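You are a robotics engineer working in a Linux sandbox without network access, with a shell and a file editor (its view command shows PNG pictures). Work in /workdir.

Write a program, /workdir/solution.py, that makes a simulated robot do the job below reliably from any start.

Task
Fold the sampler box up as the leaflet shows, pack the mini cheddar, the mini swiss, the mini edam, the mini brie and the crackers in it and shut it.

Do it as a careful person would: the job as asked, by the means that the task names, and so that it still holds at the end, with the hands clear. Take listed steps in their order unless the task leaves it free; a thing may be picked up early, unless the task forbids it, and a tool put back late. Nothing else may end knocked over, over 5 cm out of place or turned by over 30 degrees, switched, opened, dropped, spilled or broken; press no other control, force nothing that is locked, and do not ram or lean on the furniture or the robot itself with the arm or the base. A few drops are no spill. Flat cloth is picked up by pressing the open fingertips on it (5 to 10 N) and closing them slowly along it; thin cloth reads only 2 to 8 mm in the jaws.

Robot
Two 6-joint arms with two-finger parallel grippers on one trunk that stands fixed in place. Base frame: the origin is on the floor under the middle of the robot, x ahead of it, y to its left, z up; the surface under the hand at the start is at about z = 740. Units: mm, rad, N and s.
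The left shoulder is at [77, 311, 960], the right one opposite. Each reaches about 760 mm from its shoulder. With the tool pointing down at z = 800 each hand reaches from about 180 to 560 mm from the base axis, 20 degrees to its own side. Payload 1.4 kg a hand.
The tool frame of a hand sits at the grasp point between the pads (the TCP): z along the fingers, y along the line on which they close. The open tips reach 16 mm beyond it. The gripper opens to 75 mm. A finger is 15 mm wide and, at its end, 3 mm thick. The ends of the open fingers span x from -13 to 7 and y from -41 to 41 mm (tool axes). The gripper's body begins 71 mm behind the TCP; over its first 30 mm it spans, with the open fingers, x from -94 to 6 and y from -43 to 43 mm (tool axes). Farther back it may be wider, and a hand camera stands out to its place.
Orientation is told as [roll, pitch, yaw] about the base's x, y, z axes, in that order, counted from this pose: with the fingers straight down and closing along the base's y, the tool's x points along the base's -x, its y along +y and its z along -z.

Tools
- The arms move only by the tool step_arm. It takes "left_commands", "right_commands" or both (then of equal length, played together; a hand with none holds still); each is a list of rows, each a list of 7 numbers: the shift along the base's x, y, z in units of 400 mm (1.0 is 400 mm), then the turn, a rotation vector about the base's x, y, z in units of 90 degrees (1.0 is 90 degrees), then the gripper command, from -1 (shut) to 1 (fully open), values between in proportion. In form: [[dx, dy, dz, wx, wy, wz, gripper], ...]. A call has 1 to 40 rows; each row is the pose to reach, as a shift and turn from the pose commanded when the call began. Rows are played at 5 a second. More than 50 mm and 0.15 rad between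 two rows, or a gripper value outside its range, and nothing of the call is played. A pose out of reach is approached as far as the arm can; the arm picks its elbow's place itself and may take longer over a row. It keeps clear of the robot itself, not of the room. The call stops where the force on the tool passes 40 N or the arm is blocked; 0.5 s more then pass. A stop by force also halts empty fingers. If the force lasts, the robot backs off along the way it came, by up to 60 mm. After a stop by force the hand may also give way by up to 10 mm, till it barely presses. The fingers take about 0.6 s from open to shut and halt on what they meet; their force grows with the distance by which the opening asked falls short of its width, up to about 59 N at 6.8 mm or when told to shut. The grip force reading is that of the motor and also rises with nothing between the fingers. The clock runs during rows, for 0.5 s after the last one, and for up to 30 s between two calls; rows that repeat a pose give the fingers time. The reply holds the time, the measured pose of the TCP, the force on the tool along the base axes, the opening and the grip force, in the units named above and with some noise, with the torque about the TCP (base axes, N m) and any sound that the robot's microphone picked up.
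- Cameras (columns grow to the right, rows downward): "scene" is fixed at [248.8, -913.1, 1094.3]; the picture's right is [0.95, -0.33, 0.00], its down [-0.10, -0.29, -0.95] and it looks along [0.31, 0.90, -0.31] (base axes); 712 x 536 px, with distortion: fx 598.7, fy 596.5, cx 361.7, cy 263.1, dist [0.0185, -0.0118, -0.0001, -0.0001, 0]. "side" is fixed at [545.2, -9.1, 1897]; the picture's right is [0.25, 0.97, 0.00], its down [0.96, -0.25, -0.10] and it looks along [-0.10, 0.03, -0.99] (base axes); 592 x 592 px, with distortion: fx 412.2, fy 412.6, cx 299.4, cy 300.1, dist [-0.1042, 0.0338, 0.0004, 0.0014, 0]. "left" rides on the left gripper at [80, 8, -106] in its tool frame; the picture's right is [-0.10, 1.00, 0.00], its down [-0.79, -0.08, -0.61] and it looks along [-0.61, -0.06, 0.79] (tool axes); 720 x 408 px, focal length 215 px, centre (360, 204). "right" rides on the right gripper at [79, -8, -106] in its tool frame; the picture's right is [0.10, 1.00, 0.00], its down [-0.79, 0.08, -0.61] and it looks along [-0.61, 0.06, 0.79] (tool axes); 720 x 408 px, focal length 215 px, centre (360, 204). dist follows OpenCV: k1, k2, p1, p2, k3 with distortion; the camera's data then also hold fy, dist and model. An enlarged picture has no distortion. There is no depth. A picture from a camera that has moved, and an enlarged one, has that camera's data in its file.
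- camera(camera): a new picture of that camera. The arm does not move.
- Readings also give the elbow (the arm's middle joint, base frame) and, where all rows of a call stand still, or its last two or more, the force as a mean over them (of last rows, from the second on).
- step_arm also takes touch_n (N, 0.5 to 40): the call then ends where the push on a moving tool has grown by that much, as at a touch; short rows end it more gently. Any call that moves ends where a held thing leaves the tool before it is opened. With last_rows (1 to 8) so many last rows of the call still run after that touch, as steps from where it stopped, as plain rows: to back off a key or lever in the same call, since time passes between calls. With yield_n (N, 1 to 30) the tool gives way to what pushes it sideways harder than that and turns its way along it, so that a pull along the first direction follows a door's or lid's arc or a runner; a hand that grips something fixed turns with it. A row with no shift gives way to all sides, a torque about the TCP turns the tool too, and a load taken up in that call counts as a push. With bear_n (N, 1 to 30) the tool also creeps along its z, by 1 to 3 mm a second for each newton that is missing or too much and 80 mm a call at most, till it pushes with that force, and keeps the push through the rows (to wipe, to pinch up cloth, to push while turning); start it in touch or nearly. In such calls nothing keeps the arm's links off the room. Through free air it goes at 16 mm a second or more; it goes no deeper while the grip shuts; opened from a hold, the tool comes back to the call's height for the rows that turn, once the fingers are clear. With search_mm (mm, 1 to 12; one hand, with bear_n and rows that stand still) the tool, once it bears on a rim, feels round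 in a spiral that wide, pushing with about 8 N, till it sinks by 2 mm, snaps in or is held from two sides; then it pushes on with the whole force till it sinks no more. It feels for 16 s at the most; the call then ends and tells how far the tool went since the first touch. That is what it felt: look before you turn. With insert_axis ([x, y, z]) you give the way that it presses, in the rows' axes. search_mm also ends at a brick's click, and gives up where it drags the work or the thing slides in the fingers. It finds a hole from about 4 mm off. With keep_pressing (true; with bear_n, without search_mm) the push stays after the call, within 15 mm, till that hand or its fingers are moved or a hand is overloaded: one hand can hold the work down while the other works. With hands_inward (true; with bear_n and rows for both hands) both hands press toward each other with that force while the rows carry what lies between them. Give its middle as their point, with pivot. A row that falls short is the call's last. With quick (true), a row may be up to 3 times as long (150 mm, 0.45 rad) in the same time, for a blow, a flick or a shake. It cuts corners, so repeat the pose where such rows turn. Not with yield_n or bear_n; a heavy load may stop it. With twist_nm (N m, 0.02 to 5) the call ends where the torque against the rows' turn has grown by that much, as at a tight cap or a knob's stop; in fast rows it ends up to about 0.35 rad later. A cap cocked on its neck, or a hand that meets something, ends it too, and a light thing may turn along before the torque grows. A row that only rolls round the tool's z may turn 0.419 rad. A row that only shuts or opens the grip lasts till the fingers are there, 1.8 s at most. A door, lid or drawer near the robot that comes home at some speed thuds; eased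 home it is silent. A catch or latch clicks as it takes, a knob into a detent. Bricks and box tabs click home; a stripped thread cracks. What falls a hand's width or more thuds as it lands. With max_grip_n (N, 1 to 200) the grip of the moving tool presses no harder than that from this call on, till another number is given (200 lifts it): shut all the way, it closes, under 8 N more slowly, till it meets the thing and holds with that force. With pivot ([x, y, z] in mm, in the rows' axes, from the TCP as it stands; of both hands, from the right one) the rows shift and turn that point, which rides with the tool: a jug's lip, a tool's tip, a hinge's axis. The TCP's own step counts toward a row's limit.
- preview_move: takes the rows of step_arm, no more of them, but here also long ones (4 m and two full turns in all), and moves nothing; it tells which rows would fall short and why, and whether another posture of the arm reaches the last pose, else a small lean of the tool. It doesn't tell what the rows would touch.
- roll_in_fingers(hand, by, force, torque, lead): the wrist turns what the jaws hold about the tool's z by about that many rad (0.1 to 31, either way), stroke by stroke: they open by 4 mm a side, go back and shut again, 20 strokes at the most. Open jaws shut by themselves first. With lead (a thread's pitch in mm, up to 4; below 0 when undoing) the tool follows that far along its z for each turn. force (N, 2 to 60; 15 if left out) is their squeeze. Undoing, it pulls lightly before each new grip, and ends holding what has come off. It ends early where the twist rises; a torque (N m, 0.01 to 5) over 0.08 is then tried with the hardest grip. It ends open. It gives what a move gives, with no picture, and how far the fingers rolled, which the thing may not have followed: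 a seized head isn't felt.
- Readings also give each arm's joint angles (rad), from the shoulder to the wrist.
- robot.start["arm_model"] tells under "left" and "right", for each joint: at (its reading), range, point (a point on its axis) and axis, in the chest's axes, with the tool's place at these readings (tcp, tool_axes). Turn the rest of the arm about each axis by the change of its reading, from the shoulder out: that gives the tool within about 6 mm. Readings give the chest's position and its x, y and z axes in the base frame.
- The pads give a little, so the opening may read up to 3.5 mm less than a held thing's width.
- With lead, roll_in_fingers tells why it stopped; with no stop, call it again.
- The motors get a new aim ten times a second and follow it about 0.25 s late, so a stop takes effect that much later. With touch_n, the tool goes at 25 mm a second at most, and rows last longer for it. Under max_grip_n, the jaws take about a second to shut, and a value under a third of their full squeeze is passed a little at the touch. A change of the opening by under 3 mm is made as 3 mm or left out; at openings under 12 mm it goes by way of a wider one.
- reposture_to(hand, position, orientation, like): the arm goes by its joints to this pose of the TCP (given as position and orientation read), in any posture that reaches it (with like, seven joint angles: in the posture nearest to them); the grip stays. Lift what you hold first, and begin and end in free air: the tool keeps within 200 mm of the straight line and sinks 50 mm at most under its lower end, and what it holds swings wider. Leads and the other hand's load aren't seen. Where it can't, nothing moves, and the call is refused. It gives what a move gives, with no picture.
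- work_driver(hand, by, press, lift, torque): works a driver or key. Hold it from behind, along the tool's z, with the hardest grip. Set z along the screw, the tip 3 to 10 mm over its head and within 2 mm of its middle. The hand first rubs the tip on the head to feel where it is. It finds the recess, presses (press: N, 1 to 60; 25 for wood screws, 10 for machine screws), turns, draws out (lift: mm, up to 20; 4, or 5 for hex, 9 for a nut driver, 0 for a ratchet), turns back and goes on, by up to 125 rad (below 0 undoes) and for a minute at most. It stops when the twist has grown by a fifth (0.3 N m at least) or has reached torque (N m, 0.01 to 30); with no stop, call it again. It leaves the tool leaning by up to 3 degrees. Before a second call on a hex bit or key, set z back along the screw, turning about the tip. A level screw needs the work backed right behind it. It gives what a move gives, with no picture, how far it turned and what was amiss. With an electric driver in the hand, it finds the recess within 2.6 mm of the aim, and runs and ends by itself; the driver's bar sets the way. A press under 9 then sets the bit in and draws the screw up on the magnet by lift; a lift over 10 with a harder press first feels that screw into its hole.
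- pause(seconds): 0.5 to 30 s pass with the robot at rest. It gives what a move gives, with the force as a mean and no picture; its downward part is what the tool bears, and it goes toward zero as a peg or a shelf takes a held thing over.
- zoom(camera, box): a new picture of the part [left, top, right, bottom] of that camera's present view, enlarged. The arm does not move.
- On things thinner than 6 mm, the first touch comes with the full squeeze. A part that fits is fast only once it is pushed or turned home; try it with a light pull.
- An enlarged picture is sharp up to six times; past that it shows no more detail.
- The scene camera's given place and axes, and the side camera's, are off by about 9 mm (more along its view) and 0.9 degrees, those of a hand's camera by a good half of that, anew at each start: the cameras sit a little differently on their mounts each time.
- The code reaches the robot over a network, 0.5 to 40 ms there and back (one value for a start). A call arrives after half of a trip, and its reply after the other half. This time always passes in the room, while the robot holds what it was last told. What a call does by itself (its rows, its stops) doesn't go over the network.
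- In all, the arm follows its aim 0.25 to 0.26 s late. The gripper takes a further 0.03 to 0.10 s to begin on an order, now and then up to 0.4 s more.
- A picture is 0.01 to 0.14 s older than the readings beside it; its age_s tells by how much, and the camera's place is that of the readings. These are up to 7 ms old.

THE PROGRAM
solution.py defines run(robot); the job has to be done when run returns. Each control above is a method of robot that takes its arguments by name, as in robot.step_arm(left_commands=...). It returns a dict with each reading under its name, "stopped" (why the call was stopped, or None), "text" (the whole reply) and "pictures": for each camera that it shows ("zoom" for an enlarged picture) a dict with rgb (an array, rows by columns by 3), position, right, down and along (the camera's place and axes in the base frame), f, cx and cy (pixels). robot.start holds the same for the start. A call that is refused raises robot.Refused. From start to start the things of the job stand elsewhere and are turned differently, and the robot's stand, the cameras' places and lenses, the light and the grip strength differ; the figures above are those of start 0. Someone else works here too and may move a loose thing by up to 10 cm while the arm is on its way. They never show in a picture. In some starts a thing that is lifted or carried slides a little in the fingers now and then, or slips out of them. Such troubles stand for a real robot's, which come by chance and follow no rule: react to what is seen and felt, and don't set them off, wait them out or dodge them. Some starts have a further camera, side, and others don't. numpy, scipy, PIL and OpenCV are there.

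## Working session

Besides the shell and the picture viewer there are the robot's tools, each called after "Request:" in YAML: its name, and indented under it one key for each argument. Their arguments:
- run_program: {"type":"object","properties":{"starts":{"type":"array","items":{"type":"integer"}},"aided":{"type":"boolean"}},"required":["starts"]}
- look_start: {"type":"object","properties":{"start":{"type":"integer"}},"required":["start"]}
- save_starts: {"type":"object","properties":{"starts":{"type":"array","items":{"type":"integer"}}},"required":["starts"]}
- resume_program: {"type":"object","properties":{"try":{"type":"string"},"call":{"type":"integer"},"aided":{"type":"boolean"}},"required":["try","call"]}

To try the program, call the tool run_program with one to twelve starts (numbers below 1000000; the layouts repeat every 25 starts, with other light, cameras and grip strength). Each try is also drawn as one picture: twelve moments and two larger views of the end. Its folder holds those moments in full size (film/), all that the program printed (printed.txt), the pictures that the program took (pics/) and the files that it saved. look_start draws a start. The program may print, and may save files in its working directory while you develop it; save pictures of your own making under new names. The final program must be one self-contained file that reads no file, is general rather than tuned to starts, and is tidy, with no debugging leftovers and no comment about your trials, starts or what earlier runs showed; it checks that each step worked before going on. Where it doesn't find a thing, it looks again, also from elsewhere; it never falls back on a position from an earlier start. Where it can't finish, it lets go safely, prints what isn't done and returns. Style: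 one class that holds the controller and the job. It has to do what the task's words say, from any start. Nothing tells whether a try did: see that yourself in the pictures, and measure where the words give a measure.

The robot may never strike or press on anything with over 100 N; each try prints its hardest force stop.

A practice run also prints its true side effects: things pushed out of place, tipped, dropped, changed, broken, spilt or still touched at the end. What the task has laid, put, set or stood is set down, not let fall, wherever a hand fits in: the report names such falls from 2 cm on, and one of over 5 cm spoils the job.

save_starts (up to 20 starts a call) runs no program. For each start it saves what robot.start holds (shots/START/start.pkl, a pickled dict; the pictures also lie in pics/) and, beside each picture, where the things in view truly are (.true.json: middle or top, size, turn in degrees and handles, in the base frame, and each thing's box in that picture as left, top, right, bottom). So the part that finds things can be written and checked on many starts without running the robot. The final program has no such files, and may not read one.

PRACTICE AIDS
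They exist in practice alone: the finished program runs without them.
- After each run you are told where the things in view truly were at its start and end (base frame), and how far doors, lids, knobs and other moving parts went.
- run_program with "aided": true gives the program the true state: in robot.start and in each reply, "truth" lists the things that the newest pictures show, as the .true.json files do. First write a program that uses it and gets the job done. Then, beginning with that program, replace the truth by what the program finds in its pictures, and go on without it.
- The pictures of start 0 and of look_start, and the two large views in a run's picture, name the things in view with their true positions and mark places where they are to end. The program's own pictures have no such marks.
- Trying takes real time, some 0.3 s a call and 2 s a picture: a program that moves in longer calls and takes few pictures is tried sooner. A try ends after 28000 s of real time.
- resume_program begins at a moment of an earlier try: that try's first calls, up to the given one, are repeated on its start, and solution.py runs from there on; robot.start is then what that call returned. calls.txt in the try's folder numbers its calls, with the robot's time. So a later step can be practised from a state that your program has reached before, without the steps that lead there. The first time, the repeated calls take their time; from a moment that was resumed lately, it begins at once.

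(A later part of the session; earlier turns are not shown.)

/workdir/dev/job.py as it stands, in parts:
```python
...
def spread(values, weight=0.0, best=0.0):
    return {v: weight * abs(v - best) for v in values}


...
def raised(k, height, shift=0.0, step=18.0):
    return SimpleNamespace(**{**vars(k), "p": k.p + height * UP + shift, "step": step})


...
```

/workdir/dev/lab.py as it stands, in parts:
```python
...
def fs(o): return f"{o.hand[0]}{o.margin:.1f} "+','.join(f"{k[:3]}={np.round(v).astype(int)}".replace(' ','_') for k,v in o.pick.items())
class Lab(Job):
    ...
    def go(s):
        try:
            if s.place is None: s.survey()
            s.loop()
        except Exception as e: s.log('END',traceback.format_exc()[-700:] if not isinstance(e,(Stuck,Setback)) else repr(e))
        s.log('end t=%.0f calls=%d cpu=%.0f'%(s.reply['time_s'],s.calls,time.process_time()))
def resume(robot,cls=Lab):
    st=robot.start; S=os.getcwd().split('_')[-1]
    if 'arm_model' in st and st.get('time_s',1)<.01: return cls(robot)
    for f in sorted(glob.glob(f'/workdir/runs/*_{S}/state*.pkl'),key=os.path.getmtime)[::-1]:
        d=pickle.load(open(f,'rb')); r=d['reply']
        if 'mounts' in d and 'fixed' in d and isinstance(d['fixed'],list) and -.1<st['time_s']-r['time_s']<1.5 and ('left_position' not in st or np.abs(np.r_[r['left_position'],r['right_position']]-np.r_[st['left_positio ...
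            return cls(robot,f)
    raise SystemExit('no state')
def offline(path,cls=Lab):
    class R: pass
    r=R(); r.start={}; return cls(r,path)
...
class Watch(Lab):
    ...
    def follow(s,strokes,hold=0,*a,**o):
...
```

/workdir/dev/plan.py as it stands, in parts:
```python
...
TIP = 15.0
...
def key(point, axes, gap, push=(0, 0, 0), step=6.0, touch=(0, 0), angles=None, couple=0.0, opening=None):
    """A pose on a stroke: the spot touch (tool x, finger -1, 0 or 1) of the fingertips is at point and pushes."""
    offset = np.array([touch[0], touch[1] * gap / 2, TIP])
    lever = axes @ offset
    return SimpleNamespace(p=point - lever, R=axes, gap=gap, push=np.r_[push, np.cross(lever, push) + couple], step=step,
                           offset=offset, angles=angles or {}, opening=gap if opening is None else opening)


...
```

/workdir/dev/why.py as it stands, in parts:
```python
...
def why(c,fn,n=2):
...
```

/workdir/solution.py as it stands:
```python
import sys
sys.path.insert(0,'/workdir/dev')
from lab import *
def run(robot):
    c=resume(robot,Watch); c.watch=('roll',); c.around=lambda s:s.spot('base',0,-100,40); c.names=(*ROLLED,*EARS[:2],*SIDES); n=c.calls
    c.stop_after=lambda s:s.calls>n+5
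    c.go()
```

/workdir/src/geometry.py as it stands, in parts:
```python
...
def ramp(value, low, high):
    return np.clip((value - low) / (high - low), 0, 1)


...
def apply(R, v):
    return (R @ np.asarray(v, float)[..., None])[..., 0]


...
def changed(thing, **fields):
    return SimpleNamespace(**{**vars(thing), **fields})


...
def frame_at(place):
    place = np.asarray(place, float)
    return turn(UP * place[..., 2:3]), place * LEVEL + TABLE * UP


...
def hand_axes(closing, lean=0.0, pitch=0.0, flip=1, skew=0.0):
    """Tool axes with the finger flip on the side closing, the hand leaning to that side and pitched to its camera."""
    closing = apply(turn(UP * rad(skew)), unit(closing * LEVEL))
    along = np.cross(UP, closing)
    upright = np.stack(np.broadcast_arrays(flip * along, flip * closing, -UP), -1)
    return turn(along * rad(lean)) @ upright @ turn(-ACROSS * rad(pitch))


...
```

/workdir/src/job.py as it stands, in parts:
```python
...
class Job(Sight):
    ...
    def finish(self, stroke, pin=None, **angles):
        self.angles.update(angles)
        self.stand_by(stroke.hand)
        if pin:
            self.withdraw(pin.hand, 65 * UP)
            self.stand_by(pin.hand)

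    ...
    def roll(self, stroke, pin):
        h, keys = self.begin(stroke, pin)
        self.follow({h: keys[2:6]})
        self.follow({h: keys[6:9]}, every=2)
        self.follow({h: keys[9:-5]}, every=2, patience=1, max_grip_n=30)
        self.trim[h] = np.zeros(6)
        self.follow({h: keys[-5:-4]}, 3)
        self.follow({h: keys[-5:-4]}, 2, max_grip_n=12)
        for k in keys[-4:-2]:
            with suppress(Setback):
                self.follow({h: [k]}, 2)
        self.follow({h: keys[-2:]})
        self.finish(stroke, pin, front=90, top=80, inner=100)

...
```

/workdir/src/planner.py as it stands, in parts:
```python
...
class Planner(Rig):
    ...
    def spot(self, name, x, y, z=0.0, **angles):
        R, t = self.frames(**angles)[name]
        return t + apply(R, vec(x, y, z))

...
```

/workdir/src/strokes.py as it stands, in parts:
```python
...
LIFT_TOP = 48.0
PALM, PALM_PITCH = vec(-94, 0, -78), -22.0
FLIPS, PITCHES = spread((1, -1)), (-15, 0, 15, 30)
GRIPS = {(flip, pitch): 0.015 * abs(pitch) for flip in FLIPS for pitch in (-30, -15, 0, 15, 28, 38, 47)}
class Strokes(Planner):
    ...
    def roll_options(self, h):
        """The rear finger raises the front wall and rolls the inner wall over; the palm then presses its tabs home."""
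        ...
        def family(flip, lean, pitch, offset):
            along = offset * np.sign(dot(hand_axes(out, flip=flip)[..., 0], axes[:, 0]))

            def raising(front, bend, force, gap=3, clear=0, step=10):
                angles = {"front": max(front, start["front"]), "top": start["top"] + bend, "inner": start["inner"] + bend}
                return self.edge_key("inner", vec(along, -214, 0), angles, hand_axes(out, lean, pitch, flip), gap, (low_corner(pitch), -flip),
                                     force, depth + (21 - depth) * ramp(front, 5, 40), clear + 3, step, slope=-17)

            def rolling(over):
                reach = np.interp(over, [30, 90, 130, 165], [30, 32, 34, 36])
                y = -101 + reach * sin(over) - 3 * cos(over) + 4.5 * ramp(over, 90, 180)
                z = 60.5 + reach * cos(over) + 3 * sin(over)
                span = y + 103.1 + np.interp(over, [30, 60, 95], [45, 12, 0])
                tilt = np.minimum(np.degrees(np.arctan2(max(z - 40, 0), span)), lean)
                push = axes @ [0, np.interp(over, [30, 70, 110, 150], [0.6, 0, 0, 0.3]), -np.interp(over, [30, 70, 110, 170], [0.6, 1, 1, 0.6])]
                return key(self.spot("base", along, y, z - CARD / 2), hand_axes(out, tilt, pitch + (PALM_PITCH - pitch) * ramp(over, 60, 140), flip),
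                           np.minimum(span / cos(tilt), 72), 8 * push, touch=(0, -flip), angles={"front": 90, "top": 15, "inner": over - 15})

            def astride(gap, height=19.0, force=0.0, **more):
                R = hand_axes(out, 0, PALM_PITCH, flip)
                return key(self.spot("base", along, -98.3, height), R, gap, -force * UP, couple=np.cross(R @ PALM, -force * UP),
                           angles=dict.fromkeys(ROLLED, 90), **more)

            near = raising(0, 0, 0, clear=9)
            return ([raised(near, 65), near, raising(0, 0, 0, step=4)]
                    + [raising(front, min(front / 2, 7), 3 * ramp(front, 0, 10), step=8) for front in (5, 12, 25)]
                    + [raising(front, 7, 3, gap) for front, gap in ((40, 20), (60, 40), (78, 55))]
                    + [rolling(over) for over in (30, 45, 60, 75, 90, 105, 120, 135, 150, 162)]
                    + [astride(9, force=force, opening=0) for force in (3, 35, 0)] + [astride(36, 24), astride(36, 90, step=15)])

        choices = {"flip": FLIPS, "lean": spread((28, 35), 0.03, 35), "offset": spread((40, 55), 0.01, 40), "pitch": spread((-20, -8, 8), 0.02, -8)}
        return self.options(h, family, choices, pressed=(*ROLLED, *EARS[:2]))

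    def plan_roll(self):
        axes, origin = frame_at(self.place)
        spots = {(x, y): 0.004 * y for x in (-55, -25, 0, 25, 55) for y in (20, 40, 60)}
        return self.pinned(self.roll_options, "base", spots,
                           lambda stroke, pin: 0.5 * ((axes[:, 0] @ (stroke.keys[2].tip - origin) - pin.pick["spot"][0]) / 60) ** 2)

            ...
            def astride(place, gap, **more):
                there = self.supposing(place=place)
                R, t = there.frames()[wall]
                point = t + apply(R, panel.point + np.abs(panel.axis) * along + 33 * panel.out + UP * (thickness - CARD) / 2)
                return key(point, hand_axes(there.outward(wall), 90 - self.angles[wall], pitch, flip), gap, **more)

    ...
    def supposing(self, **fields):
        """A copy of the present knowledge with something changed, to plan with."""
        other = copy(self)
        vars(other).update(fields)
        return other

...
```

View /workdir/dev/m.png

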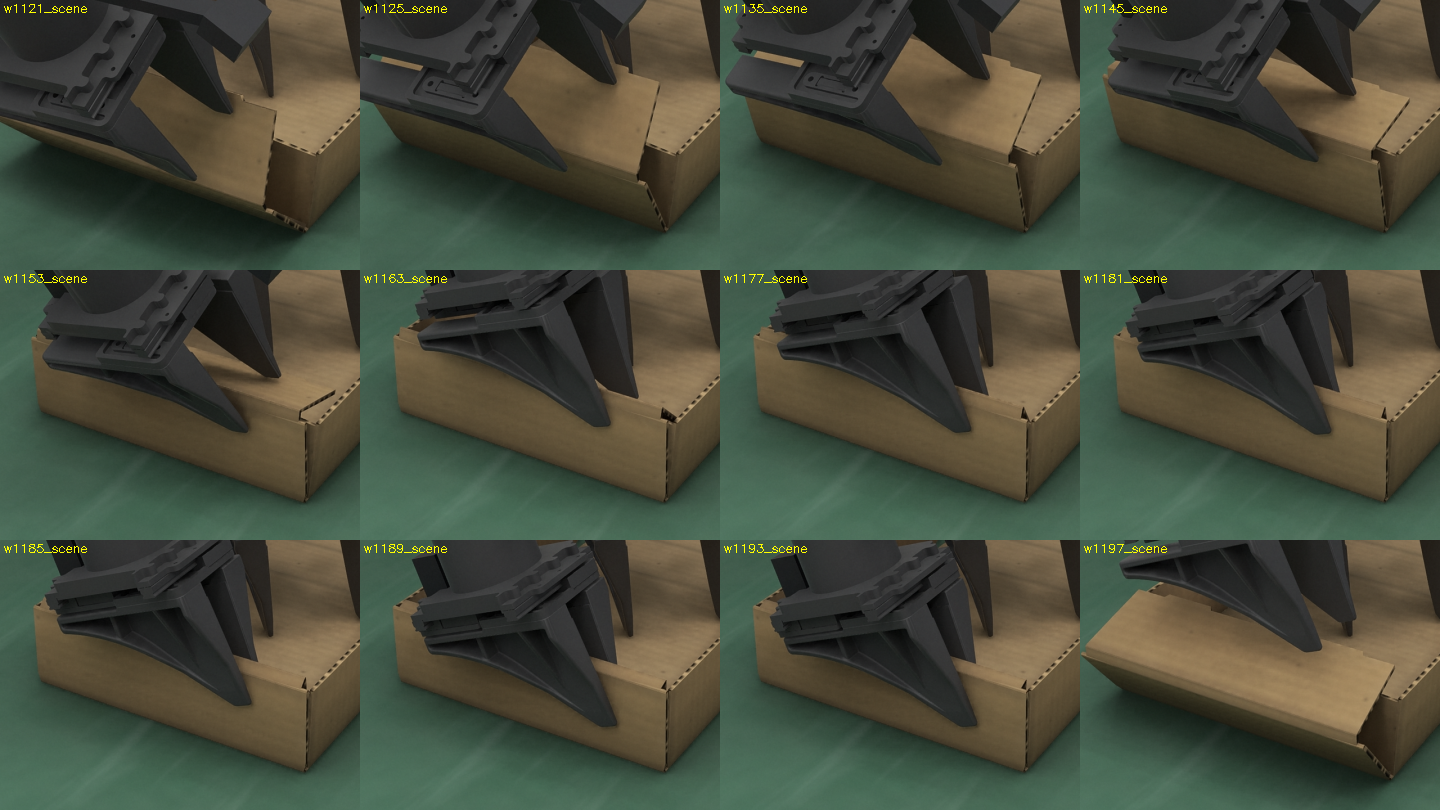

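```bash
cd /workdir && grep -h -B3 -A12 "click" runs/054*/printed.txt runs/057*/printed.txt runs/056*/printed.txt 2>/dev/null | cut -c1-230 | head -70
```

```text
[ 47.  -93.6  28.3]
   {'front': 90, 'top': 90, 'inner': 90} miss [1.4 2.9 9.2] F [-0.5  0.8 30.6] gap 9 fear+=90 side+=88 front=90 top=63 inner=117 fear-=90 side-=88 
[ 51.4 -95.4  25.2]
   SOUND 794 heard: click, click
   {'front': 90, 'top': 90, 'inner': 90} miss [ 2.5  2.8 10.4] F [ 0.9  1.6 36.9] gap 10 fear+=90 side+=89 front=90 top=80 inner=100 fear-=90 side-=89 
[ 52.5 -95.5  24.4]
Traceback (most recent call last):
  File "solution.py", line 18, in run
    c.follow({h:[K(-26,50*sx,20,0,9,0)]},hold=2)
    ~~~~~~~~^^^^^^^^^^^^^^^^^^^^^^^^^^^^^^^^^^^^
  File "/workdir/dev/plan.py", line 175, in follow
    self.play(plans, hold * (rows[-1] == count - 1), **options)
--
   {'front': 90, 'top': 90, 'inner': 90} miss [0.7 0.8 6.2] F [-1.6 -0.1  7.5] gap 9 fear+=90 side+=88 front=90 top=57 inner=121 fear-=90 side-=87 
   SOUND 730 heard: click, click
   STOP 730 stopped in row 7 (left hand): the arm was blocked; the commanded pose is now the measured 
[ 7.3 -0.9 35.8]
[ 4.4 -1.8  3. ]
   {'front': 90, 'top': 90, 'inner': 90} miss [ 2.1 -0.4  0.5] F [-4.5  1.6  3. ] gap 9 fear+=90 side+=89 front=90 top=81 inner=99 fear-=90 side-=87 
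fear+=90 side+=89 front=90 top=80 inner=100 flap=14 bear+=83 fear-=90 side-=89 bear-=88 box [395.0, -24.0, 742.0] 178.0 tilt 0
SAVED  743 t 607.5
```

```bash
cd /workdir && python - <<'E'
import re
s=open('src/strokes.py').read()
a=s.index("            def rolling(over):"); b=s.index("            def astride(gap, height=19.0")
s=s[:a]+'''            def rolling(top, inner, reach, inward, down, clear):
                angles = {"front": 90, "top": top, "inner": inner}
                point = self.spot("inner", along, -161.3 - reach, -CARD / 2, **angles)
                span = dot(self.spot("front", 0, -140, -CARD / 2, **angles) - point, out) + clear
                tilt = np.minimum(np.degrees(np.arctan2(np.maximum(point[..., 2:] - TABLE - 42, 0), span)), lean * ramp(top + inner, 160, 70))
                return key(point, hand_axes(out, tilt, pitch + (PALM_PITCH - pitch) * ramp(top + inner, 60, 140), flip),
                           np.minimum(span / cos(tilt), 72), -inward * out - down * UP, touch=(0, -flip), angles=angles)

'''+s[b:]
s=s.replace("+ [rolling(over) for over in (30, 45, 60, 75, 90, 105, 120, 135, 150, 162)]","+ [rolling(*row) for row in ROLLING]")
s=s.replace('FLIPS, PITCHES =','''# Rolling the inner wall: angles of top and inner crease, the finger's reach, its push in and down, room for the other finger.
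ROLLING = [(15, 15, 30, 5, 4, 45), (15, 30, 24, 6, 5, 34), (15, 45, 17, 7, 8, 26), (15, 60, 14, 9, 13, 20), (22, 70, 14, 10, 19, 16),
           (35, 75, 14, 6, 21, 10), (45, 80, 14, 2, 21, 4), (55, 85, 16, 0, 18, 0), (62, 92, 22, 0, 12, 0), (68, 100, 32, 0, 8, 0)]
FLIPS, PITCHES =''')
open('src/strokes.py','w').write(s)
E
sed -i 's/n=c.calls/n=c.calls; c.chunk=1/' solution.py; cd dev; python - <<'E'
from lab import *
c=offline('/workdir/runs/076_start22/state1079.pkl'); p=c.plan_roll(); print(p.score,[fs(o) for o in p.strokes])
E
```

```text
3.5564130439344233 ['l1.3 fli=1,lea=35,off=55,pit=-8', 'r1.2 spo=[25_40],hea=48,pit=0']
```

Request:
resume_program:
  try: "076_start22"
  call: 1079
  aided: true

```text
start 22: the program ran to its end; ended at 874 s after 163 calls; force stops 0; side effects: none; picture: runs/079_start22/film.png
truly, at the start (base frame, mm): sampler box middle [417.0, -21.0, 741.0], turned 174.0 degrees; mini cheddar middle [511.0, 260.0, 751.0], turned 85.0 degrees; sampler box inside top [417.0, -23.0, 743.0], turned 174.0 degrees; mini swiss middle [404.0, -555.0, 751.0], turned -16.0 degrees; mini edam middle [383.0, 271.0, 751.0], turned -17.0 degrees; mini brie middle [673.0, 206.0, 751.0], turned -32.0 degrees; crackers middle [508.0, -542.0, 751.0], turned 56.0 degrees; sampler box right front ear middle [307.0, 118.0, 741.0], turned to -0.0 degrees (shut 90.0, open 0.0); sampler box right side middle [294.0, -9.0, 741.0], turned to 0.0 degrees (shut 90.0, open 0.0); sampler box front wall middle [430.0, 107.0, 741.0], turned to -0.0 degrees (shut 90.0, open 0.0); sampler box wall top middle [432.0, 136.0, 741.0], turned to -0.0 degrees (shut 90.0, open 0.0); sampler box inner wall middle [435.0, 166.0, 741.0], turned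 to 0.0 degrees (shut 90.0, open 0.0); sampler box lid flap middle [380.0, -389.0, 741.0], turned to 0.0 degrees (shut 90.0, open 0.0); sampler box right back ear middle [282.0, -136.0, 741.0], turned to 0.0 degrees (shut 90.0, open 0.0); sampler box left front ear middle [552.0, 94.0, 741.0], turned to -0.0 degrees (shut 90.0, open 0.0); sampler box left side middle [539.0, -33.0, 741.0], turned to 0.0 degrees (shut 90.0, open 0.0)
truly, at the end (base frame, mm): sampler box middle [429.0, 121.0, 742.0], turned -179.0 degrees; mini cheddar middle [530.0, 455.0, 751.0], turned 108.0 degrees; sampler box inside top [429.0, 120.0, 743.0], turned -179.0 degrees; mini swiss middle [404.0, -555.0, 751.0], turned -16.0 degrees; mini edam middle [411.0, 414.0, 751.0], turned -73.0 degrees; mini brie middle [673.0, 206.0, 751.0], turned -32.0 degrees; crackers middle [508.0, -542.0, 751.0], turned 56.0 degrees; sampler box wall top middle [426.0, 256.0, 787.0], turned to 26.8 degrees (shut 90.0, open 0.0); sampler box right front ear middle [357.0, 219.0, 770.0], turned to 87.7 degrees (shut 90.0, open 0.0); sampler box inner wall middle [426.0, 232.0, 799.0], turned to 82.0 degrees (shut 90.0, open 0.0); sampler box front wall middle [426.0, 239.0, 763.0], turned to 52.1 degrees (shut 90.0, open 0.0); sampler box lid flap middle [437.0, -248.0, 742.0], turned to 0.0 degrees (shut 90.0, open 0.0); sampler box left front ear middle [494.0, 223.0, 769.0], turned to 87.0 degrees (shut 90.0, open 0.0); sampler box right side middle [330.0, 119.0, 768.0], turned to 85.2 degrees (shut 90.0, open 0.0); sampler box right lid wing middle [322.0, -136.0, 742.0], turned to 0.0 degrees (shut 90.0, open 0.0); sampler box lid middle [435.0, -130.0, 741.0], turned to 0.0 degrees (shut 90.0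, open 0.0)
truly, parts that move: sampler box right front ear turns from 90 (shut) to 0 (open) degrees: -0 at the start, -0 to 95.7 on the way, 87.7 at the end; sampler box right side turns from 90 (shut) to 0 (open) degrees: 0 at the start, 0 to 90.9 on the way, 85.2 at the end; sampler box front wall turns from 90 (shut) to 0 (open) degrees: -0 at the start, -0 to 90.7 on the way, 52.1 at the end; sampler box wall top turns from 90 (shut) to 0 (open) degrees: -0 at the start, -0 to 52.3 on the way, 26.8 at the end; sampler box inner wall turns from 90 (shut) to 0 (open) degrees: 0 at the start, 0 to 140.2 on the way, 82 at the end; sampler box lid flap turns from 90 (shut) to 0 (open) degrees: 0 at the start, 0 to 0 on the way, 0 at the end; sampler box right back ear turns from 90 (shut) to 0 (open) degrees: 0 at the start, 0 to 86.5 on the way, 86.3 at the end; sampler box left front ear turns from 90 (shut) to 0 (open) degrees: -0 at the start, -0 to 90.7 on the way, 87 at the end
```

```bash
cd /workdir; cut -c1-220 $(ls -d runs/*/ | tail -1)log.txt | sed 's/ fe[+-]=[0-9]*//g; s/ s[+-]=[0-9]*//g' | tail -n 19
```

```text
     1134 want front=60 top=7 inner=24 | inner=57 top=14 front=42 box [0. 0. 0.] miss [ 2.3  2.6 -0.8] F [-1.4 -3.4  0.2] gap 40.3/0
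     1138 want front=78 top=7 inner=24 | inner=54 top=12 front=62 box [0. 0. 0.] miss [ 1.2  2.9 -0.1] F [-0.8 -2.5  0.3] gap 54.9/0
     1146 want front=90 top=15 inner=15 | inner=53 top=11 front=76 box [0. 0. 0.] miss [-2.7  0.9  2.5] F [ 4.  -1.1  4.5] gap 69.9/1
     1150 want front=90 top=15 inner=30 | top=14 inner=68 front=75 box [0. 0. 0.] miss [-3.7  2.3 -0.6] F [ 0.7 -1.3  5.7] gap 60.0/1
     1156 want front=90 top=15 inner=45 | top=14 inner=89 front=71 box [0. 0. 0.] miss [-3.2  2.8 -5.9] F [ 0.1 -0.3  1.8] gap 50.4/0
     1162 want front=90 top=15 inner=60 | inner=96 top=14 front=68 box [0. 0. 0.] miss [-3.6  0.7 -4.3] F [ 2.2 -0.7  3. ] gap 40.7/1
     1168 want front=90 top=22 inner=70 | top=12 inner=110 front=77 box [0. 0. 0.] miss [ -4.    5.8 -10.9] F [3.6 1.9 2.1] gap 36.9/2
     1174 want front=90 top=35 inner=75 | inner=120 top=3 front=79 box [0. 0. 0.] miss [-3.9  5.2 -6.7] F [1.8 0.9 6.8] gap 32.7/24
     1180 want front=90 top=45 inner=80 | inner=123 front=81 box [0. 0. 0.] miss [-4.5  3.2 -4.3] F [-4.   4.7  9.3] gap 31.9/27
     1186 want front=90 top=55 inner=85 | inner=126 front=83 box [0. 0. 0.] miss [-4.   2.   0.1] F [-3.6  4.2 14.1] gap 31.2/25
     1196 want front=90 top=62 inner=92 | top=11 inner=140 front=90 box [0. 0. 0.] miss [-4.6 -1.6  3.9] F [-2.9  7.   8.7] gap 17.7/3 [1190 STOP row 1 (left hand): the held thing left the tool;
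     1210 want front=90 top=68 inner=100 | inner=128 front=90 top=38 box [-0.1 -3.   0. ] miss [ 4.  -3.  -0.3] F [-3.1  3.5 14.1] gap 16.0/3 [1204 STOP row 1 (left hand): the held thing left th
     1214 want front=90 top=90 inner=90 | inner=128 front=91 top=45 box [-0.1 -3.   0. ] miss [ 5.  -1.9  5.4] F [-2.   0.   8.1] gap 11.8/25
     1218 want front=90 top=90 inner=90 | inner=125 front=90 top=48 box [-0.1 -3.   0. ] miss [ 4.9 -1.9  5.2] F [-4.3  1.1 11.2] gap 11.8/12
     1222 want front=90 top=90 inner=90 | inner=123 front=90 top=52 box [-0.1 -3.   0. ] miss [ 4.9 -2.5  3.7] F [3.  0.1 8.1] gap 11.2/9 [1220 STOP row 7 (left hand): the arm was blocked; the c
     1226 want front=90 top=90 inner=90 | inner=123 front=90 top=52 box [-0.1 -3.   0. ] miss [ 5.5 -2.5  3.9] F [-3.1 -1.   4.5] gap 11.0/8
     1230 want front=90 top=90 inner=90 | inner=115 front=90 top=40 box [-0. -2. -1.] miss [ 5.1 -1.2 -0.8] F [-3.2  0.4  2.1] gap 35.9/0
     1234 want front=90 top=90 inner=90 | inner=82 top=27 front=52 box [ 3.9 -5.1  0. ] miss [  3.3  -2.1 -10.4] F [-0.6  0.2 -0.2] gap 35.9/0
end t=874 calls=1242 cpu=2
```

```bash
cd /workdir && python - <<'E'
s=open('src/strokes.py').read()
a=s.index("            def rolling("); b=s.index("            near = raising(0, 0, 0, clear=9)")
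s=s[:a]+'''            def rolling(top, inner, reach, tilt, clear, inward, down, palm=0.0, **more):
                angles = {"front": 90, "top": top, "inner": inner}
                tilt, point = np.minimum(tilt, lean), self.spot("inner", along, -161.3 - reach, -CARD / 2, **angles)
                R = hand_axes(out, tilt, pitch + (PALM_PITCH - pitch) * ramp(top + inner, 45, 105), flip)
                span = dot(self.spot("front", 0, -140, -CARD / 2, **angles) - point, out) + clear
                press = -palm * (sin(tilt) * out + cos(tilt) * UP)
                return key(point, R, np.minimum(span / cos(tilt), 72), press - inward * out - down * UP, touch=(-5, -flip), angles=angles,
                           couple=np.cross(apply(R, PALM - vec(-5, 0, TIP)), press), **more)

'''+s[b:]
a=s.index("                    + [rolling(*row)"); b=s.index('        choices = {"flip": FLIPS, "lean": spread((28, 35)')
s=s[:a]+'''                    + [rolling(*row) for row in ROLLING]
                    + [rolling(*row, 0, 0, 0, palm) for *row, palm in PRESSING]
                    + [rolling(80, 100, 32, 0, 0, 0, 0, palm, opening=0) for palm in (30, 0)] + [away, raised(away, 65)])

'''+s[b:]
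s=s.replace("            near = raising(0, 0, 0, clear=9)\n","""            near, away = raising(0, 0, 0, clear=9), rolling(80, 100, 28, 0, 0, 0, 0)
            away = changed(away, opening=36)
""")
a=s.index("# Rolling the inner wall"); b=s.index("FLIPS, PITCHES =")
s=s[:a]+'''# Rolling the front wall over: angles of its two creases, the finger's reach past them and the hand's lean;
# then the room for the other finger and the push in and down, or the push of the palm.
ROLLING = [(15, 15, 30, 35, 45, 5, 5), (15, 30, 30, 35, 28, 4, 6), (15, 45, 31, 35, 13, 2, 7), (15, 60, 31, 32, 7, 2, 8),
           (15, 75, 32, 28, 2, 3, 8), (15, 90, 34, 26, 0, 4, 7), (16, 102, 39, 26, 0, 5, 5)]
PRESSING = [(20, 104, 39, 26, 28), (35, 104, 36, 23, 28), (50, 104, 34, 16, 28), (62, 104, 33, 9, 28), (72, 103, 32, 3, 28)]
'''+s[b:]
s=s.replace("PALM, PALM_PITCH = vec(-94, 0, -78), -22.0","PALM, PALM_PITCH = vec(-94, 0, -64), -26.0")
open('src/strokes.py','w').write(s)
s=open('src/job.py').read()
a=s.index("        self.follow({h: keys[9:-5]}, every=2, patience=1, max_grip_n=30)"); b=s.index("        self.finish(stroke, pin, front=90")
s=s[:a]+'''        self.follow({h: keys[9:16]}, every=2, patience=1, max_grip_n=12)
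        self.trim[h] = np.zeros(6)
        with suppress(Setback):
            self.follow({h: keys[16:-3]}, 4)
        with suppress(Setback):
            self.follow({h: keys[-3:-2]}, 1)
        self.follow({h: keys[-2:-1]}, 2)
        self.follow({h: keys[-1:]})
'''+s[b:]
open('src/job.py','w').write(s)
E
cd dev; python - <<'E'
from lab import *
c=offline('/workdir/runs/076_start22/state1079.pkl'); p=c.plan_roll(); print(p.score,[fs(o) for o in p.strokes])
for k in p.strokes[0].keys[8:]: print(np.round((k.tip-c.spot('base',0,0))@frame_at(c.place)[0]),np.round(k.gap,1),np.round(k.push[:3]@frame_at(c.place)[0],1),end=' | ')
E
```

```text
1.6268318270145627 ['l0.5 fli=1,lea=35,off=55,pit=-8', 'r1.9 spo=[55_40],hea=96,pit=15']
[  55. -104.   89.] 55 [ 0.   2.7 -1.2] | [ 55. -86.  86.] 72.0 [-0.  5. -5.] | [ 55. -80.  82.] 62.7 [ 0.  4. -6.] | [ 55. -74.  76.] 51.6 [ 0.  2. -7.] | [ 55. -70.  69.] 46.9 [ 0.  2. -8.] | [ 55. -68.  61.] 42.1 [ 0.  3. -8.] | [ 55. -67.  52.] 40.5 [ 0.  4. -7.] | [ 55. -65.  42.] 42.8 [-0.  5. -5.] | [ 55. -66.  39.] 41.1 [  0.   12.3 -25.2] | [ 55. -73.  32.] 32.6 [ -0.   10.9 -25.8] | [ 55. -80.  27.] 23.7 [  0.    7.7 -26.9] | [ 55. -86.  25.] 17.0 [  0.    4.4 -27.7] | [ 55. -91.  23.] 12.1 [  0.    1.5 -28. ] | [ 55. -94.  22.] 9.5 [  0.   0. -30.] | [ 55. -94.  22.] 9.5 [0. 0. 0.] | [ 55. -94.  26.] 9.5 [0. 0. 0.] | [ 55. -94.  91.] 9.5 [0. 0. 0.] | 
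```

Request:
resume_program:
  try: "076_start22"
  call: 1079
  aided: true

```text
start 22: the program ran to its end; ended at 820 s after 31 calls; force stops 0; side effects: none; picture: runs/080_start22/film.png
truly, at the start (base frame, mm): sampler box middle [417.0, -21.0, 741.0], turned 174.0 degrees; mini cheddar middle [511.0, 260.0, 751.0], turned 85.0 degrees; sampler box inside top [417.0, -23.0, 743.0], turned 174.0 degrees; mini swiss middle [404.0, -555.0, 751.0], turned -16.0 degrees; mini edam middle [383.0, 271.0, 751.0], turned -17.0 degrees; mini brie middle [673.0, 206.0, 751.0], turned -32.0 degrees; crackers middle [508.0, -542.0, 751.0], turned 56.0 degrees; sampler box right front ear middle [307.0, 118.0, 741.0], turned to -0.0 degrees (shut 90.0, open 0.0); sampler box right side middle [294.0, -9.0, 741.0], turned to 0.0 degrees (shut 90.0, open 0.0); sampler box front wall middle [430.0, 107.0, 741.0], turned to -0.0 degrees (shut 90.0, open 0.0); sampler box wall top middle [432.0, 136.0, 741.0], turned to -0.0 degrees (shut 90.0, open 0.0); sampler box inner wall middle [435.0, 166.0, 741.0], turned to 0.0 degrees (shut 90.0, open 0.0); sampler box lid flap middle [380.0, -389.0, 741.0], turned to 0.0 degrees (shut 90.0, open 0.0); sampler box right back ear middle [282.0, -136.0, 741.0], turned to 0.0 degrees (shut 90.0, open 0.0); sampler box left front ear middle [552.0, 94.0, 741.0], turned to -0.0 degrees (shut 90.0, open 0.0); sampler box left side middle [539.0, -33.0, 741.0], turned to 0.0 degrees (shut 90.0, open 0.0)
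truly, at the end (base frame, mm): sampler box middle [413.0, 114.0, 742.0], turned -179.0 degrees; mini cheddar middle [530.0, 455.0, 751.0], turned 108.0 degrees; sampler box inside top [413.0, 112.0, 743.0], turned -179.0 degrees; mini swiss middle [404.0, -555.0, 751.0], turned -16.0 degrees; mini edam middle [411.0, 414.0, 751.0], turned -73.0 degrees; mini brie middle [673.0, 206.0, 751.0], turned -32.0 degrees; crackers middle [508.0, -542.0, 751.0], turned 56.0 degrees; sampler box inner wall middle [411.0, 300.0, 749.0], turned to 16.6 degrees (shut 90.0, open 0.0); sampler box right front ear middle [341.0, 213.0, 772.0], turned to 87.3 degrees (shut 90.0, open 0.0); sampler box wall top middle [412.0, 272.0, 742.0], turned to -0.0 degrees (shut 90.0, open 0.0); sampler box lid flap middle [416.0, -256.0, 742.0], turned to 0.0 degrees (shut 90.0, open 0.0); sampler box front wall middle [412.0, 242.0, 742.0], turned to 0.0 degrees (shut 90.0, open 0.0); sampler box left front ear middle [480.0, 214.0, 769.0], turned to 86.7 degrees (shut 90.0, open 0.0); sampler box right lid wing middle [302.0, -142.0, 742.0], turned to 0.0 degrees (shut 90.0, open 0.0); sampler box right side middle [313.0, 113.0, 768.0], turned to 82.5 degrees (shut 90.0, open 0.0); sampler box lid middle [415.0, -137.0, 741.0], turned to 0.0 degrees (shut 90.0, open 0.0)
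truly, parts that move: sampler box right front ear turns from 90 (shut) to 0 (open) degrees: -0 at the start, -0 to 87.3 on the way, 87.3 at the end; sampler box right side turns from 90 (shut) to 0 (open) degrees: 0 at the start, 0 to 82.9 on the way, 82.5 at the end; sampler box front wall turns from 90 (shut) to 0 (open) degrees: -0 at the start, -0 to -0 on the way, 0 at the end; sampler box wall top turns from 90 (shut) to 0 (open) degrees: -0 at the start, -0 to -0 on the way, -0 at the end; sampler box inner wall turns from 90 (shut) to 0 (open) degrees: 0 at the start, 0 to 16.6 on the way, 16.6 at the end; sampler box lid flap turns from 90 (shut) to 0 (open) degrees: 0 at the start, 0 to 0 on the way, 0 at the end; sampler box right back ear turns from 90 (shut) to 0 (open) degrees: 0 at the start, 0 to 86.5 on the way, 86.5 at the end; sampler box left front ear turns from 90 (shut) to 0 (open) degrees: -0 at the start, -0 to 86.7 on the way, 86.7 at the end
```

```bash
cd /workdir && cat > dev/ll.sh <<'E'
#!/bin/bash
# last run's log
cut -c1-${W:-230} $(ls -d /workdir/runs/*/ | tail -1)log.txt | sed "$2" | tail -n ${1:-30}
E
chmod +x dev/ll.sh; dev/ll.sh 19 's/ fe[+-]=[0-9]*//g; s/ s[+-]=[0-9]*//g'
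```

```text
   -> (430,115,181) off [0. 2. 0.] inner=17 be+=87 be-=97 
@1079 t=799 make way to roll the front wall 4.8 l3.4 alo=40,fli=-1,pit=0
end t=820 calls=1110 cpu=1
```

```bash
cd /workdir/dev; python - <<'E'
from why import why
from lab import *
c=offline('/workdir/runs/076_start22/state1079.pkl')
for x,y in ((430,115),(415,110),(400,110),(415,60),(415,150)):
    d=c.supposing(place=np.array([x,y,np.pi])); print(x,y,d.plan_roll().margin); why(d,lambda c:c.roll_options('left'))
E
```

```text
430 115 0.46225968868678174
    left flip=1 lean=28 offset=55 pitch=-20 | ik24:0.5 sent24:0.9 ik0:1.0 sent0:1.4
    left flip=1 lean=28 offset=55 pitch=-8 | ik24:0.5 sent24:0.9 block11@1:1.6 ik14:1.9
415 110 0.8958864525960897
    left flip=1 lean=28 offset=55 pitch=-20 | ik24:0.9 sent24:1.3 ik0:1.4 sent0:1.9
    left flip=1 lean=28 offset=55 pitch=-8 | ik24:0.9 sent24:1.3 ik23:2.4 ik14:2.4
400 110 1.2715663148257115
    left flip=1 lean=28 offset=55 pitch=-20 | ik24:1.3 sent24:1.7 ik0:1.8 block11@1:1.9
    left flip=1 lean=28 offset=55 pitch=-8 | ik24:1.3 sent24:1.7 block11@1:2.3 ik23:2.8
415 60 0.6018286198729295
    left flip=1 lean=28 offset=55 pitch=-20 | ik24:0.6 sent24:1.0 ik23:2.1 ik0:2.1
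    left flip=1 lean=28 offset=55 pitch=-8 | ik24:0.6 sent24:1.0 ik23:2.1 ik21:2.1
415 150 0.7010956254585914
    left flip=1 lean=28 offset=55 pitch=8 | block10@1:0.7 ik24:1.0 block11@1:1.3 block11@2:1.3
    left flip=1 lean=35 offset=55 pitch=8 | block10@1:0.2 block11@2:0.8 block9@1:1.0 ik24:1.0
```

```bash
cd /workdir && python - <<'E'
s=open('src/strokes.py').read()
s=s.replace("[away, raised(away, 65)])","[away, changed(raised(away, 55), R=hand_axes(out, flip=flip))])")
open('src/strokes.py','w').write(s)
E
cd dev; python - <<'E'
from lab import *
c=offline('/workdir/runs/076_start22/state1079.pkl'); p=c.plan_roll(); print(p.score,[fs(o) for o in p.strokes])
E
cd ..; cat > solution.py <<'E'
import sys
sys.path.insert(0,'/workdir/dev')
from lab import *
def run(robot):
    c=resume(robot,Watch); c.watch=('roll',); c.around=lambda s:s.spot('base',0,-100,40); c.names=ROLLED; n=c.calls; c.chunk=1
    c.stop_after=lambda s:s.calls>n+5
    c.go()
E
```

```text
3.5564130439344233 ['l1.3 fli=1,lea=35,off=55,pit=-8', 'r1.2 spo=[25_40],hea=48,pit=0']
```

Request:
resume_program:
  try: "076_start22"
  call: 1079
  aided: true

```text
start 22: the program ran to its end; ended at 855 s after 117 calls; force stops 0; side effects: none; picture: runs/081_start22/film.png
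truly, at the start (base frame, mm): sampler box middle [417.0, -21.0, 741.0], turned 174.0 degrees; mini cheddar middle [511.0, 260.0, 751.0], turned 85.0 degrees; sampler box inside top [417.0, -23.0, 743.0], turned 174.0 degrees; mini swiss middle [404.0, -555.0, 751.0], turned -16.0 degrees; mini edam middle [383.0, 271.0, 751.0], turned -17.0 degrees; mini brie middle [673.0, 206.0, 751.0], turned -32.0 degrees; crackers middle [508.0, -542.0, 751.0], turned 56.0 degrees; sampler box right front ear middle [307.0, 118.0, 741.0], turned to -0.0 degrees (shut 90.0, open 0.0); sampler box right side middle [294.0, -9.0, 741.0], turned to 0.0 degrees (shut 90.0, open 0.0); sampler box front wall middle [430.0, 107.0, 741.0], turned to -0.0 degrees (shut 90.0, open 0.0); sampler box wall top middle [432.0, 136.0, 741.0], turned to -0.0 degrees (shut 90.0, open 0.0); sampler box inner wall middle [435.0, 166.0, 741.0], turned to 0.0 degrees (shut 90.0, open 0.0); sampler box lid flap middle [380.0, -389.0, 741.0], turned to 0.0 degrees (shut 90.0, open 0.0); sampler box right back ear middle [282.0, -136.0, 741.0], turned to 0.0 degrees (shut 90.0, open 0.0); sampler box left front ear middle [552.0, 94.0, 741.0], turned to -0.0 degrees (shut 90.0, open 0.0); sampler box left side middle [539.0, -33.0, 741.0], turned to 0.0 degrees (shut 90.0, open 0.0)
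truly, at the end (base frame, mm): sampler box middle [430.0, 114.0, 741.0], turned -178.0 degrees; mini cheddar middle [530.0, 455.0, 751.0], turned 108.0 degrees; sampler box inside top [430.0, 112.0, 743.0], turned -178.0 degrees; mini swiss middle [404.0, -555.0, 751.0], turned -16.0 degrees; mini edam middle [411.0, 414.0, 751.0], turned -73.0 degrees; mini brie middle [673.0, 206.0, 751.0], turned -32.0 degrees; crackers middle [508.0, -542.0, 751.0], turned 56.0 degrees; sampler box inner wall middle [426.0, 237.0, 810.0], turned to 68.1 degrees (shut 90.0, open 0.0); sampler box wall top middle [426.0, 251.0, 786.0], turned to 6.4 degrees (shut 90.0, open 0.0); sampler box right front ear middle [358.0, 211.0, 770.0], turned to 87.7 degrees (shut 90.0, open 0.0); sampler box front wall middle [426.0, 232.0, 762.0], turned to 50.9 degrees (shut 90.0, open 0.0); sampler box lid flap middle [442.0, -256.0, 742.0], turned to 0.0 degrees (shut 90.0, open 0.0); sampler box left front ear middle [495.0, 216.0, 769.0], turned to 87.0 degrees (shut 90.0, open 0.0); sampler box right lid wing middle [326.0, -145.0, 742.0], turned to 0.0 degrees (shut 90.0, open 0.0); sampler box right side middle [332.0, 110.0, 768.0], turned to 85.1 degrees (shut 90.0, open 0.0); sampler box lid middle [439.0, -137.0, 741.0], turned to -0.0 degrees (shut 90.0, open 0.0)
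truly, parts that move: sampler box right front ear turns from 90 (shut) to 0 (open) degrees: -0 at the start, -0 to 91.4 on the way, 87.7 at the end; sampler box right side turns from 90 (shut) to 0 (open) degrees: 0 at the start, 0 to 85.1 on the way, 85.1 at the end; sampler box front wall turns from 90 (shut) to 0 (open) degrees: -0 at the start, -0 to 90.6 on the way, 50.9 at the end; sampler box wall top turns from 90 (shut) to 0 (open) degrees: -0 at the start, -0 to 20.2 on the way, 6.4 at the end; sampler box inner wall turns from 90 (shut) to 0 (open) degrees: 0 at the start, 0 to 120.2 on the way, 68.1 at the end; sampler box lid flap turns from 90 (shut) to 0 (open) degrees: 0 at the start, 0 to 0 on the way, 0 at the end; sampler box right back ear turns from 90 (shut) to 0 (open) degrees: 0 at the start, 0 to 86.5 on the way, 86.4 at the end; sampler box left front ear turns from 90 (shut) to 0 (open) degrees: -0 at the start, -0 to 93.8 on the way, 87 at the end
```

```bash
cd /workdir && dev/ll.sh 18
```

```text
     1114 want front=5 inner=19 | inner=20 front=3 box [0. 0. 0.] miss [-2.9 -1.7 -3.3] F [-1.  -2.7 -0.4] gap 3.6/0
     1118 want front=12 top=6 inner=23 | inner=28 top=7 front=7 box [0. 0. 0.] miss [-2.7 -1.2 -1. ] F [-2.2 -4.5 -0.6] gap 3.6/0
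     1122 want front=25 top=7 inner=24 | inner=36 top=11 front=12 box [0. 0. 0.] miss [-2.4 -2.6 -2.7] F [-2.2 -4.6 -0.2] gap 3.6/0
     1126 want front=40 top=7 inner=24 | inner=44 top=14 front=21 box [0. 0. 0.] miss [-2.5 -4.3 -1.5] F [-1.9 -5.   0.1] gap 19.8/0
     1132 want front=60 top=7 inner=24 | inner=53 top=14 front=43 box [0. 0. 0.] miss [-2.   1.7 -1.1] F [-3.1 -3.6 -0.2] gap 39.7/0
     1136 want front=78 top=7 inner=24 | inner=51 top=13 front=64 box [0. 0. 0.] miss [-2.   3.4 -0.4] F [-1.6 -2.7  0.8] gap 55.3/0
     1142 want front=90 top=15 inner=15 | top=14 inner=58 front=74 box [0. 0. 0.] miss [-2.1  3.5 -2.3] F [-1.9 -0.8  2. ] gap 70.1/0
     1146 want front=90 top=15 inner=30 | inner=62 top=14 front=74 box [0. 0. 0.] miss [-2.2 -2.1 -2.5] F [-3.2 -1.5  2.8] gap 59.1/0
     1152 want front=90 top=15 inner=45 | inner=79 top=14 front=72 box [0. 0. 0.] miss [-1.6 -6.8 -5.4] F [ 0.4 -1.6  2.4] gap 47.3/0
     1156 want front=90 top=15 inner=60 | inner=83 top=13 front=78 box [0. 0. 0.] miss [-1.9 -2.1 -2.5] F [ 4.3 -1.7  3.2] gap 44.5/0
     1160 want front=90 top=15 inner=75 | top=11 inner=81 front=88 box [0. 0. 0.] miss [-2.2  0.6  2.2] F [ 3.6 -1.9  4.9] gap 42.0/2
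     1166 want front=90 top=15 inner=90 | top=13 inner=89 front=90 box [0. 0. 0.] miss [-3.1  0.4  4.1] F [-1.7 -3.6  7.8] gap 41.6/2
     1172 want front=90 top=16 inner=102 | top=13 inner=105 front=90 box [0. 0. 0.] miss [-0.5 -0.4  2.7] F [-2.3 -5.1  7.9] gap 42.0/3
     1176 want front=90 top=20 inner=104 | top=14 inner=109 front=91 box [0. 0. 0.] miss [ 1.9 -0.7  1.7] F [-1.7 -0.7  3.1] gap 41.0/0 [1174 STOP row 3 (left hand): the arm was blocked (hand on something outside); the commanded p
     1180 want front=90 top=80 inner=100 | inner=119 top=20 front=90 box [0. 0. 0.] miss [ 1.7 10.3 11.9] F [-0.2  0.   7.7] gap 28.7/6
     1184 want front=90 top=80 inner=100 | inner=120 top=18 front=90 box [0. 0. 0.] miss [3.6 8.8 4.9] F [-1.4  2.1  7.2] gap 35.9/1
     1188 want front=90 top=80 inner=100 | inner=82 top=8 front=67 box [1.1 3.  1. ] miss [ 5.  -2.5 -6.4] F [-1.5  0.   1.9] gap 35.7/0
end t=855 calls=1196 cpu=2
```

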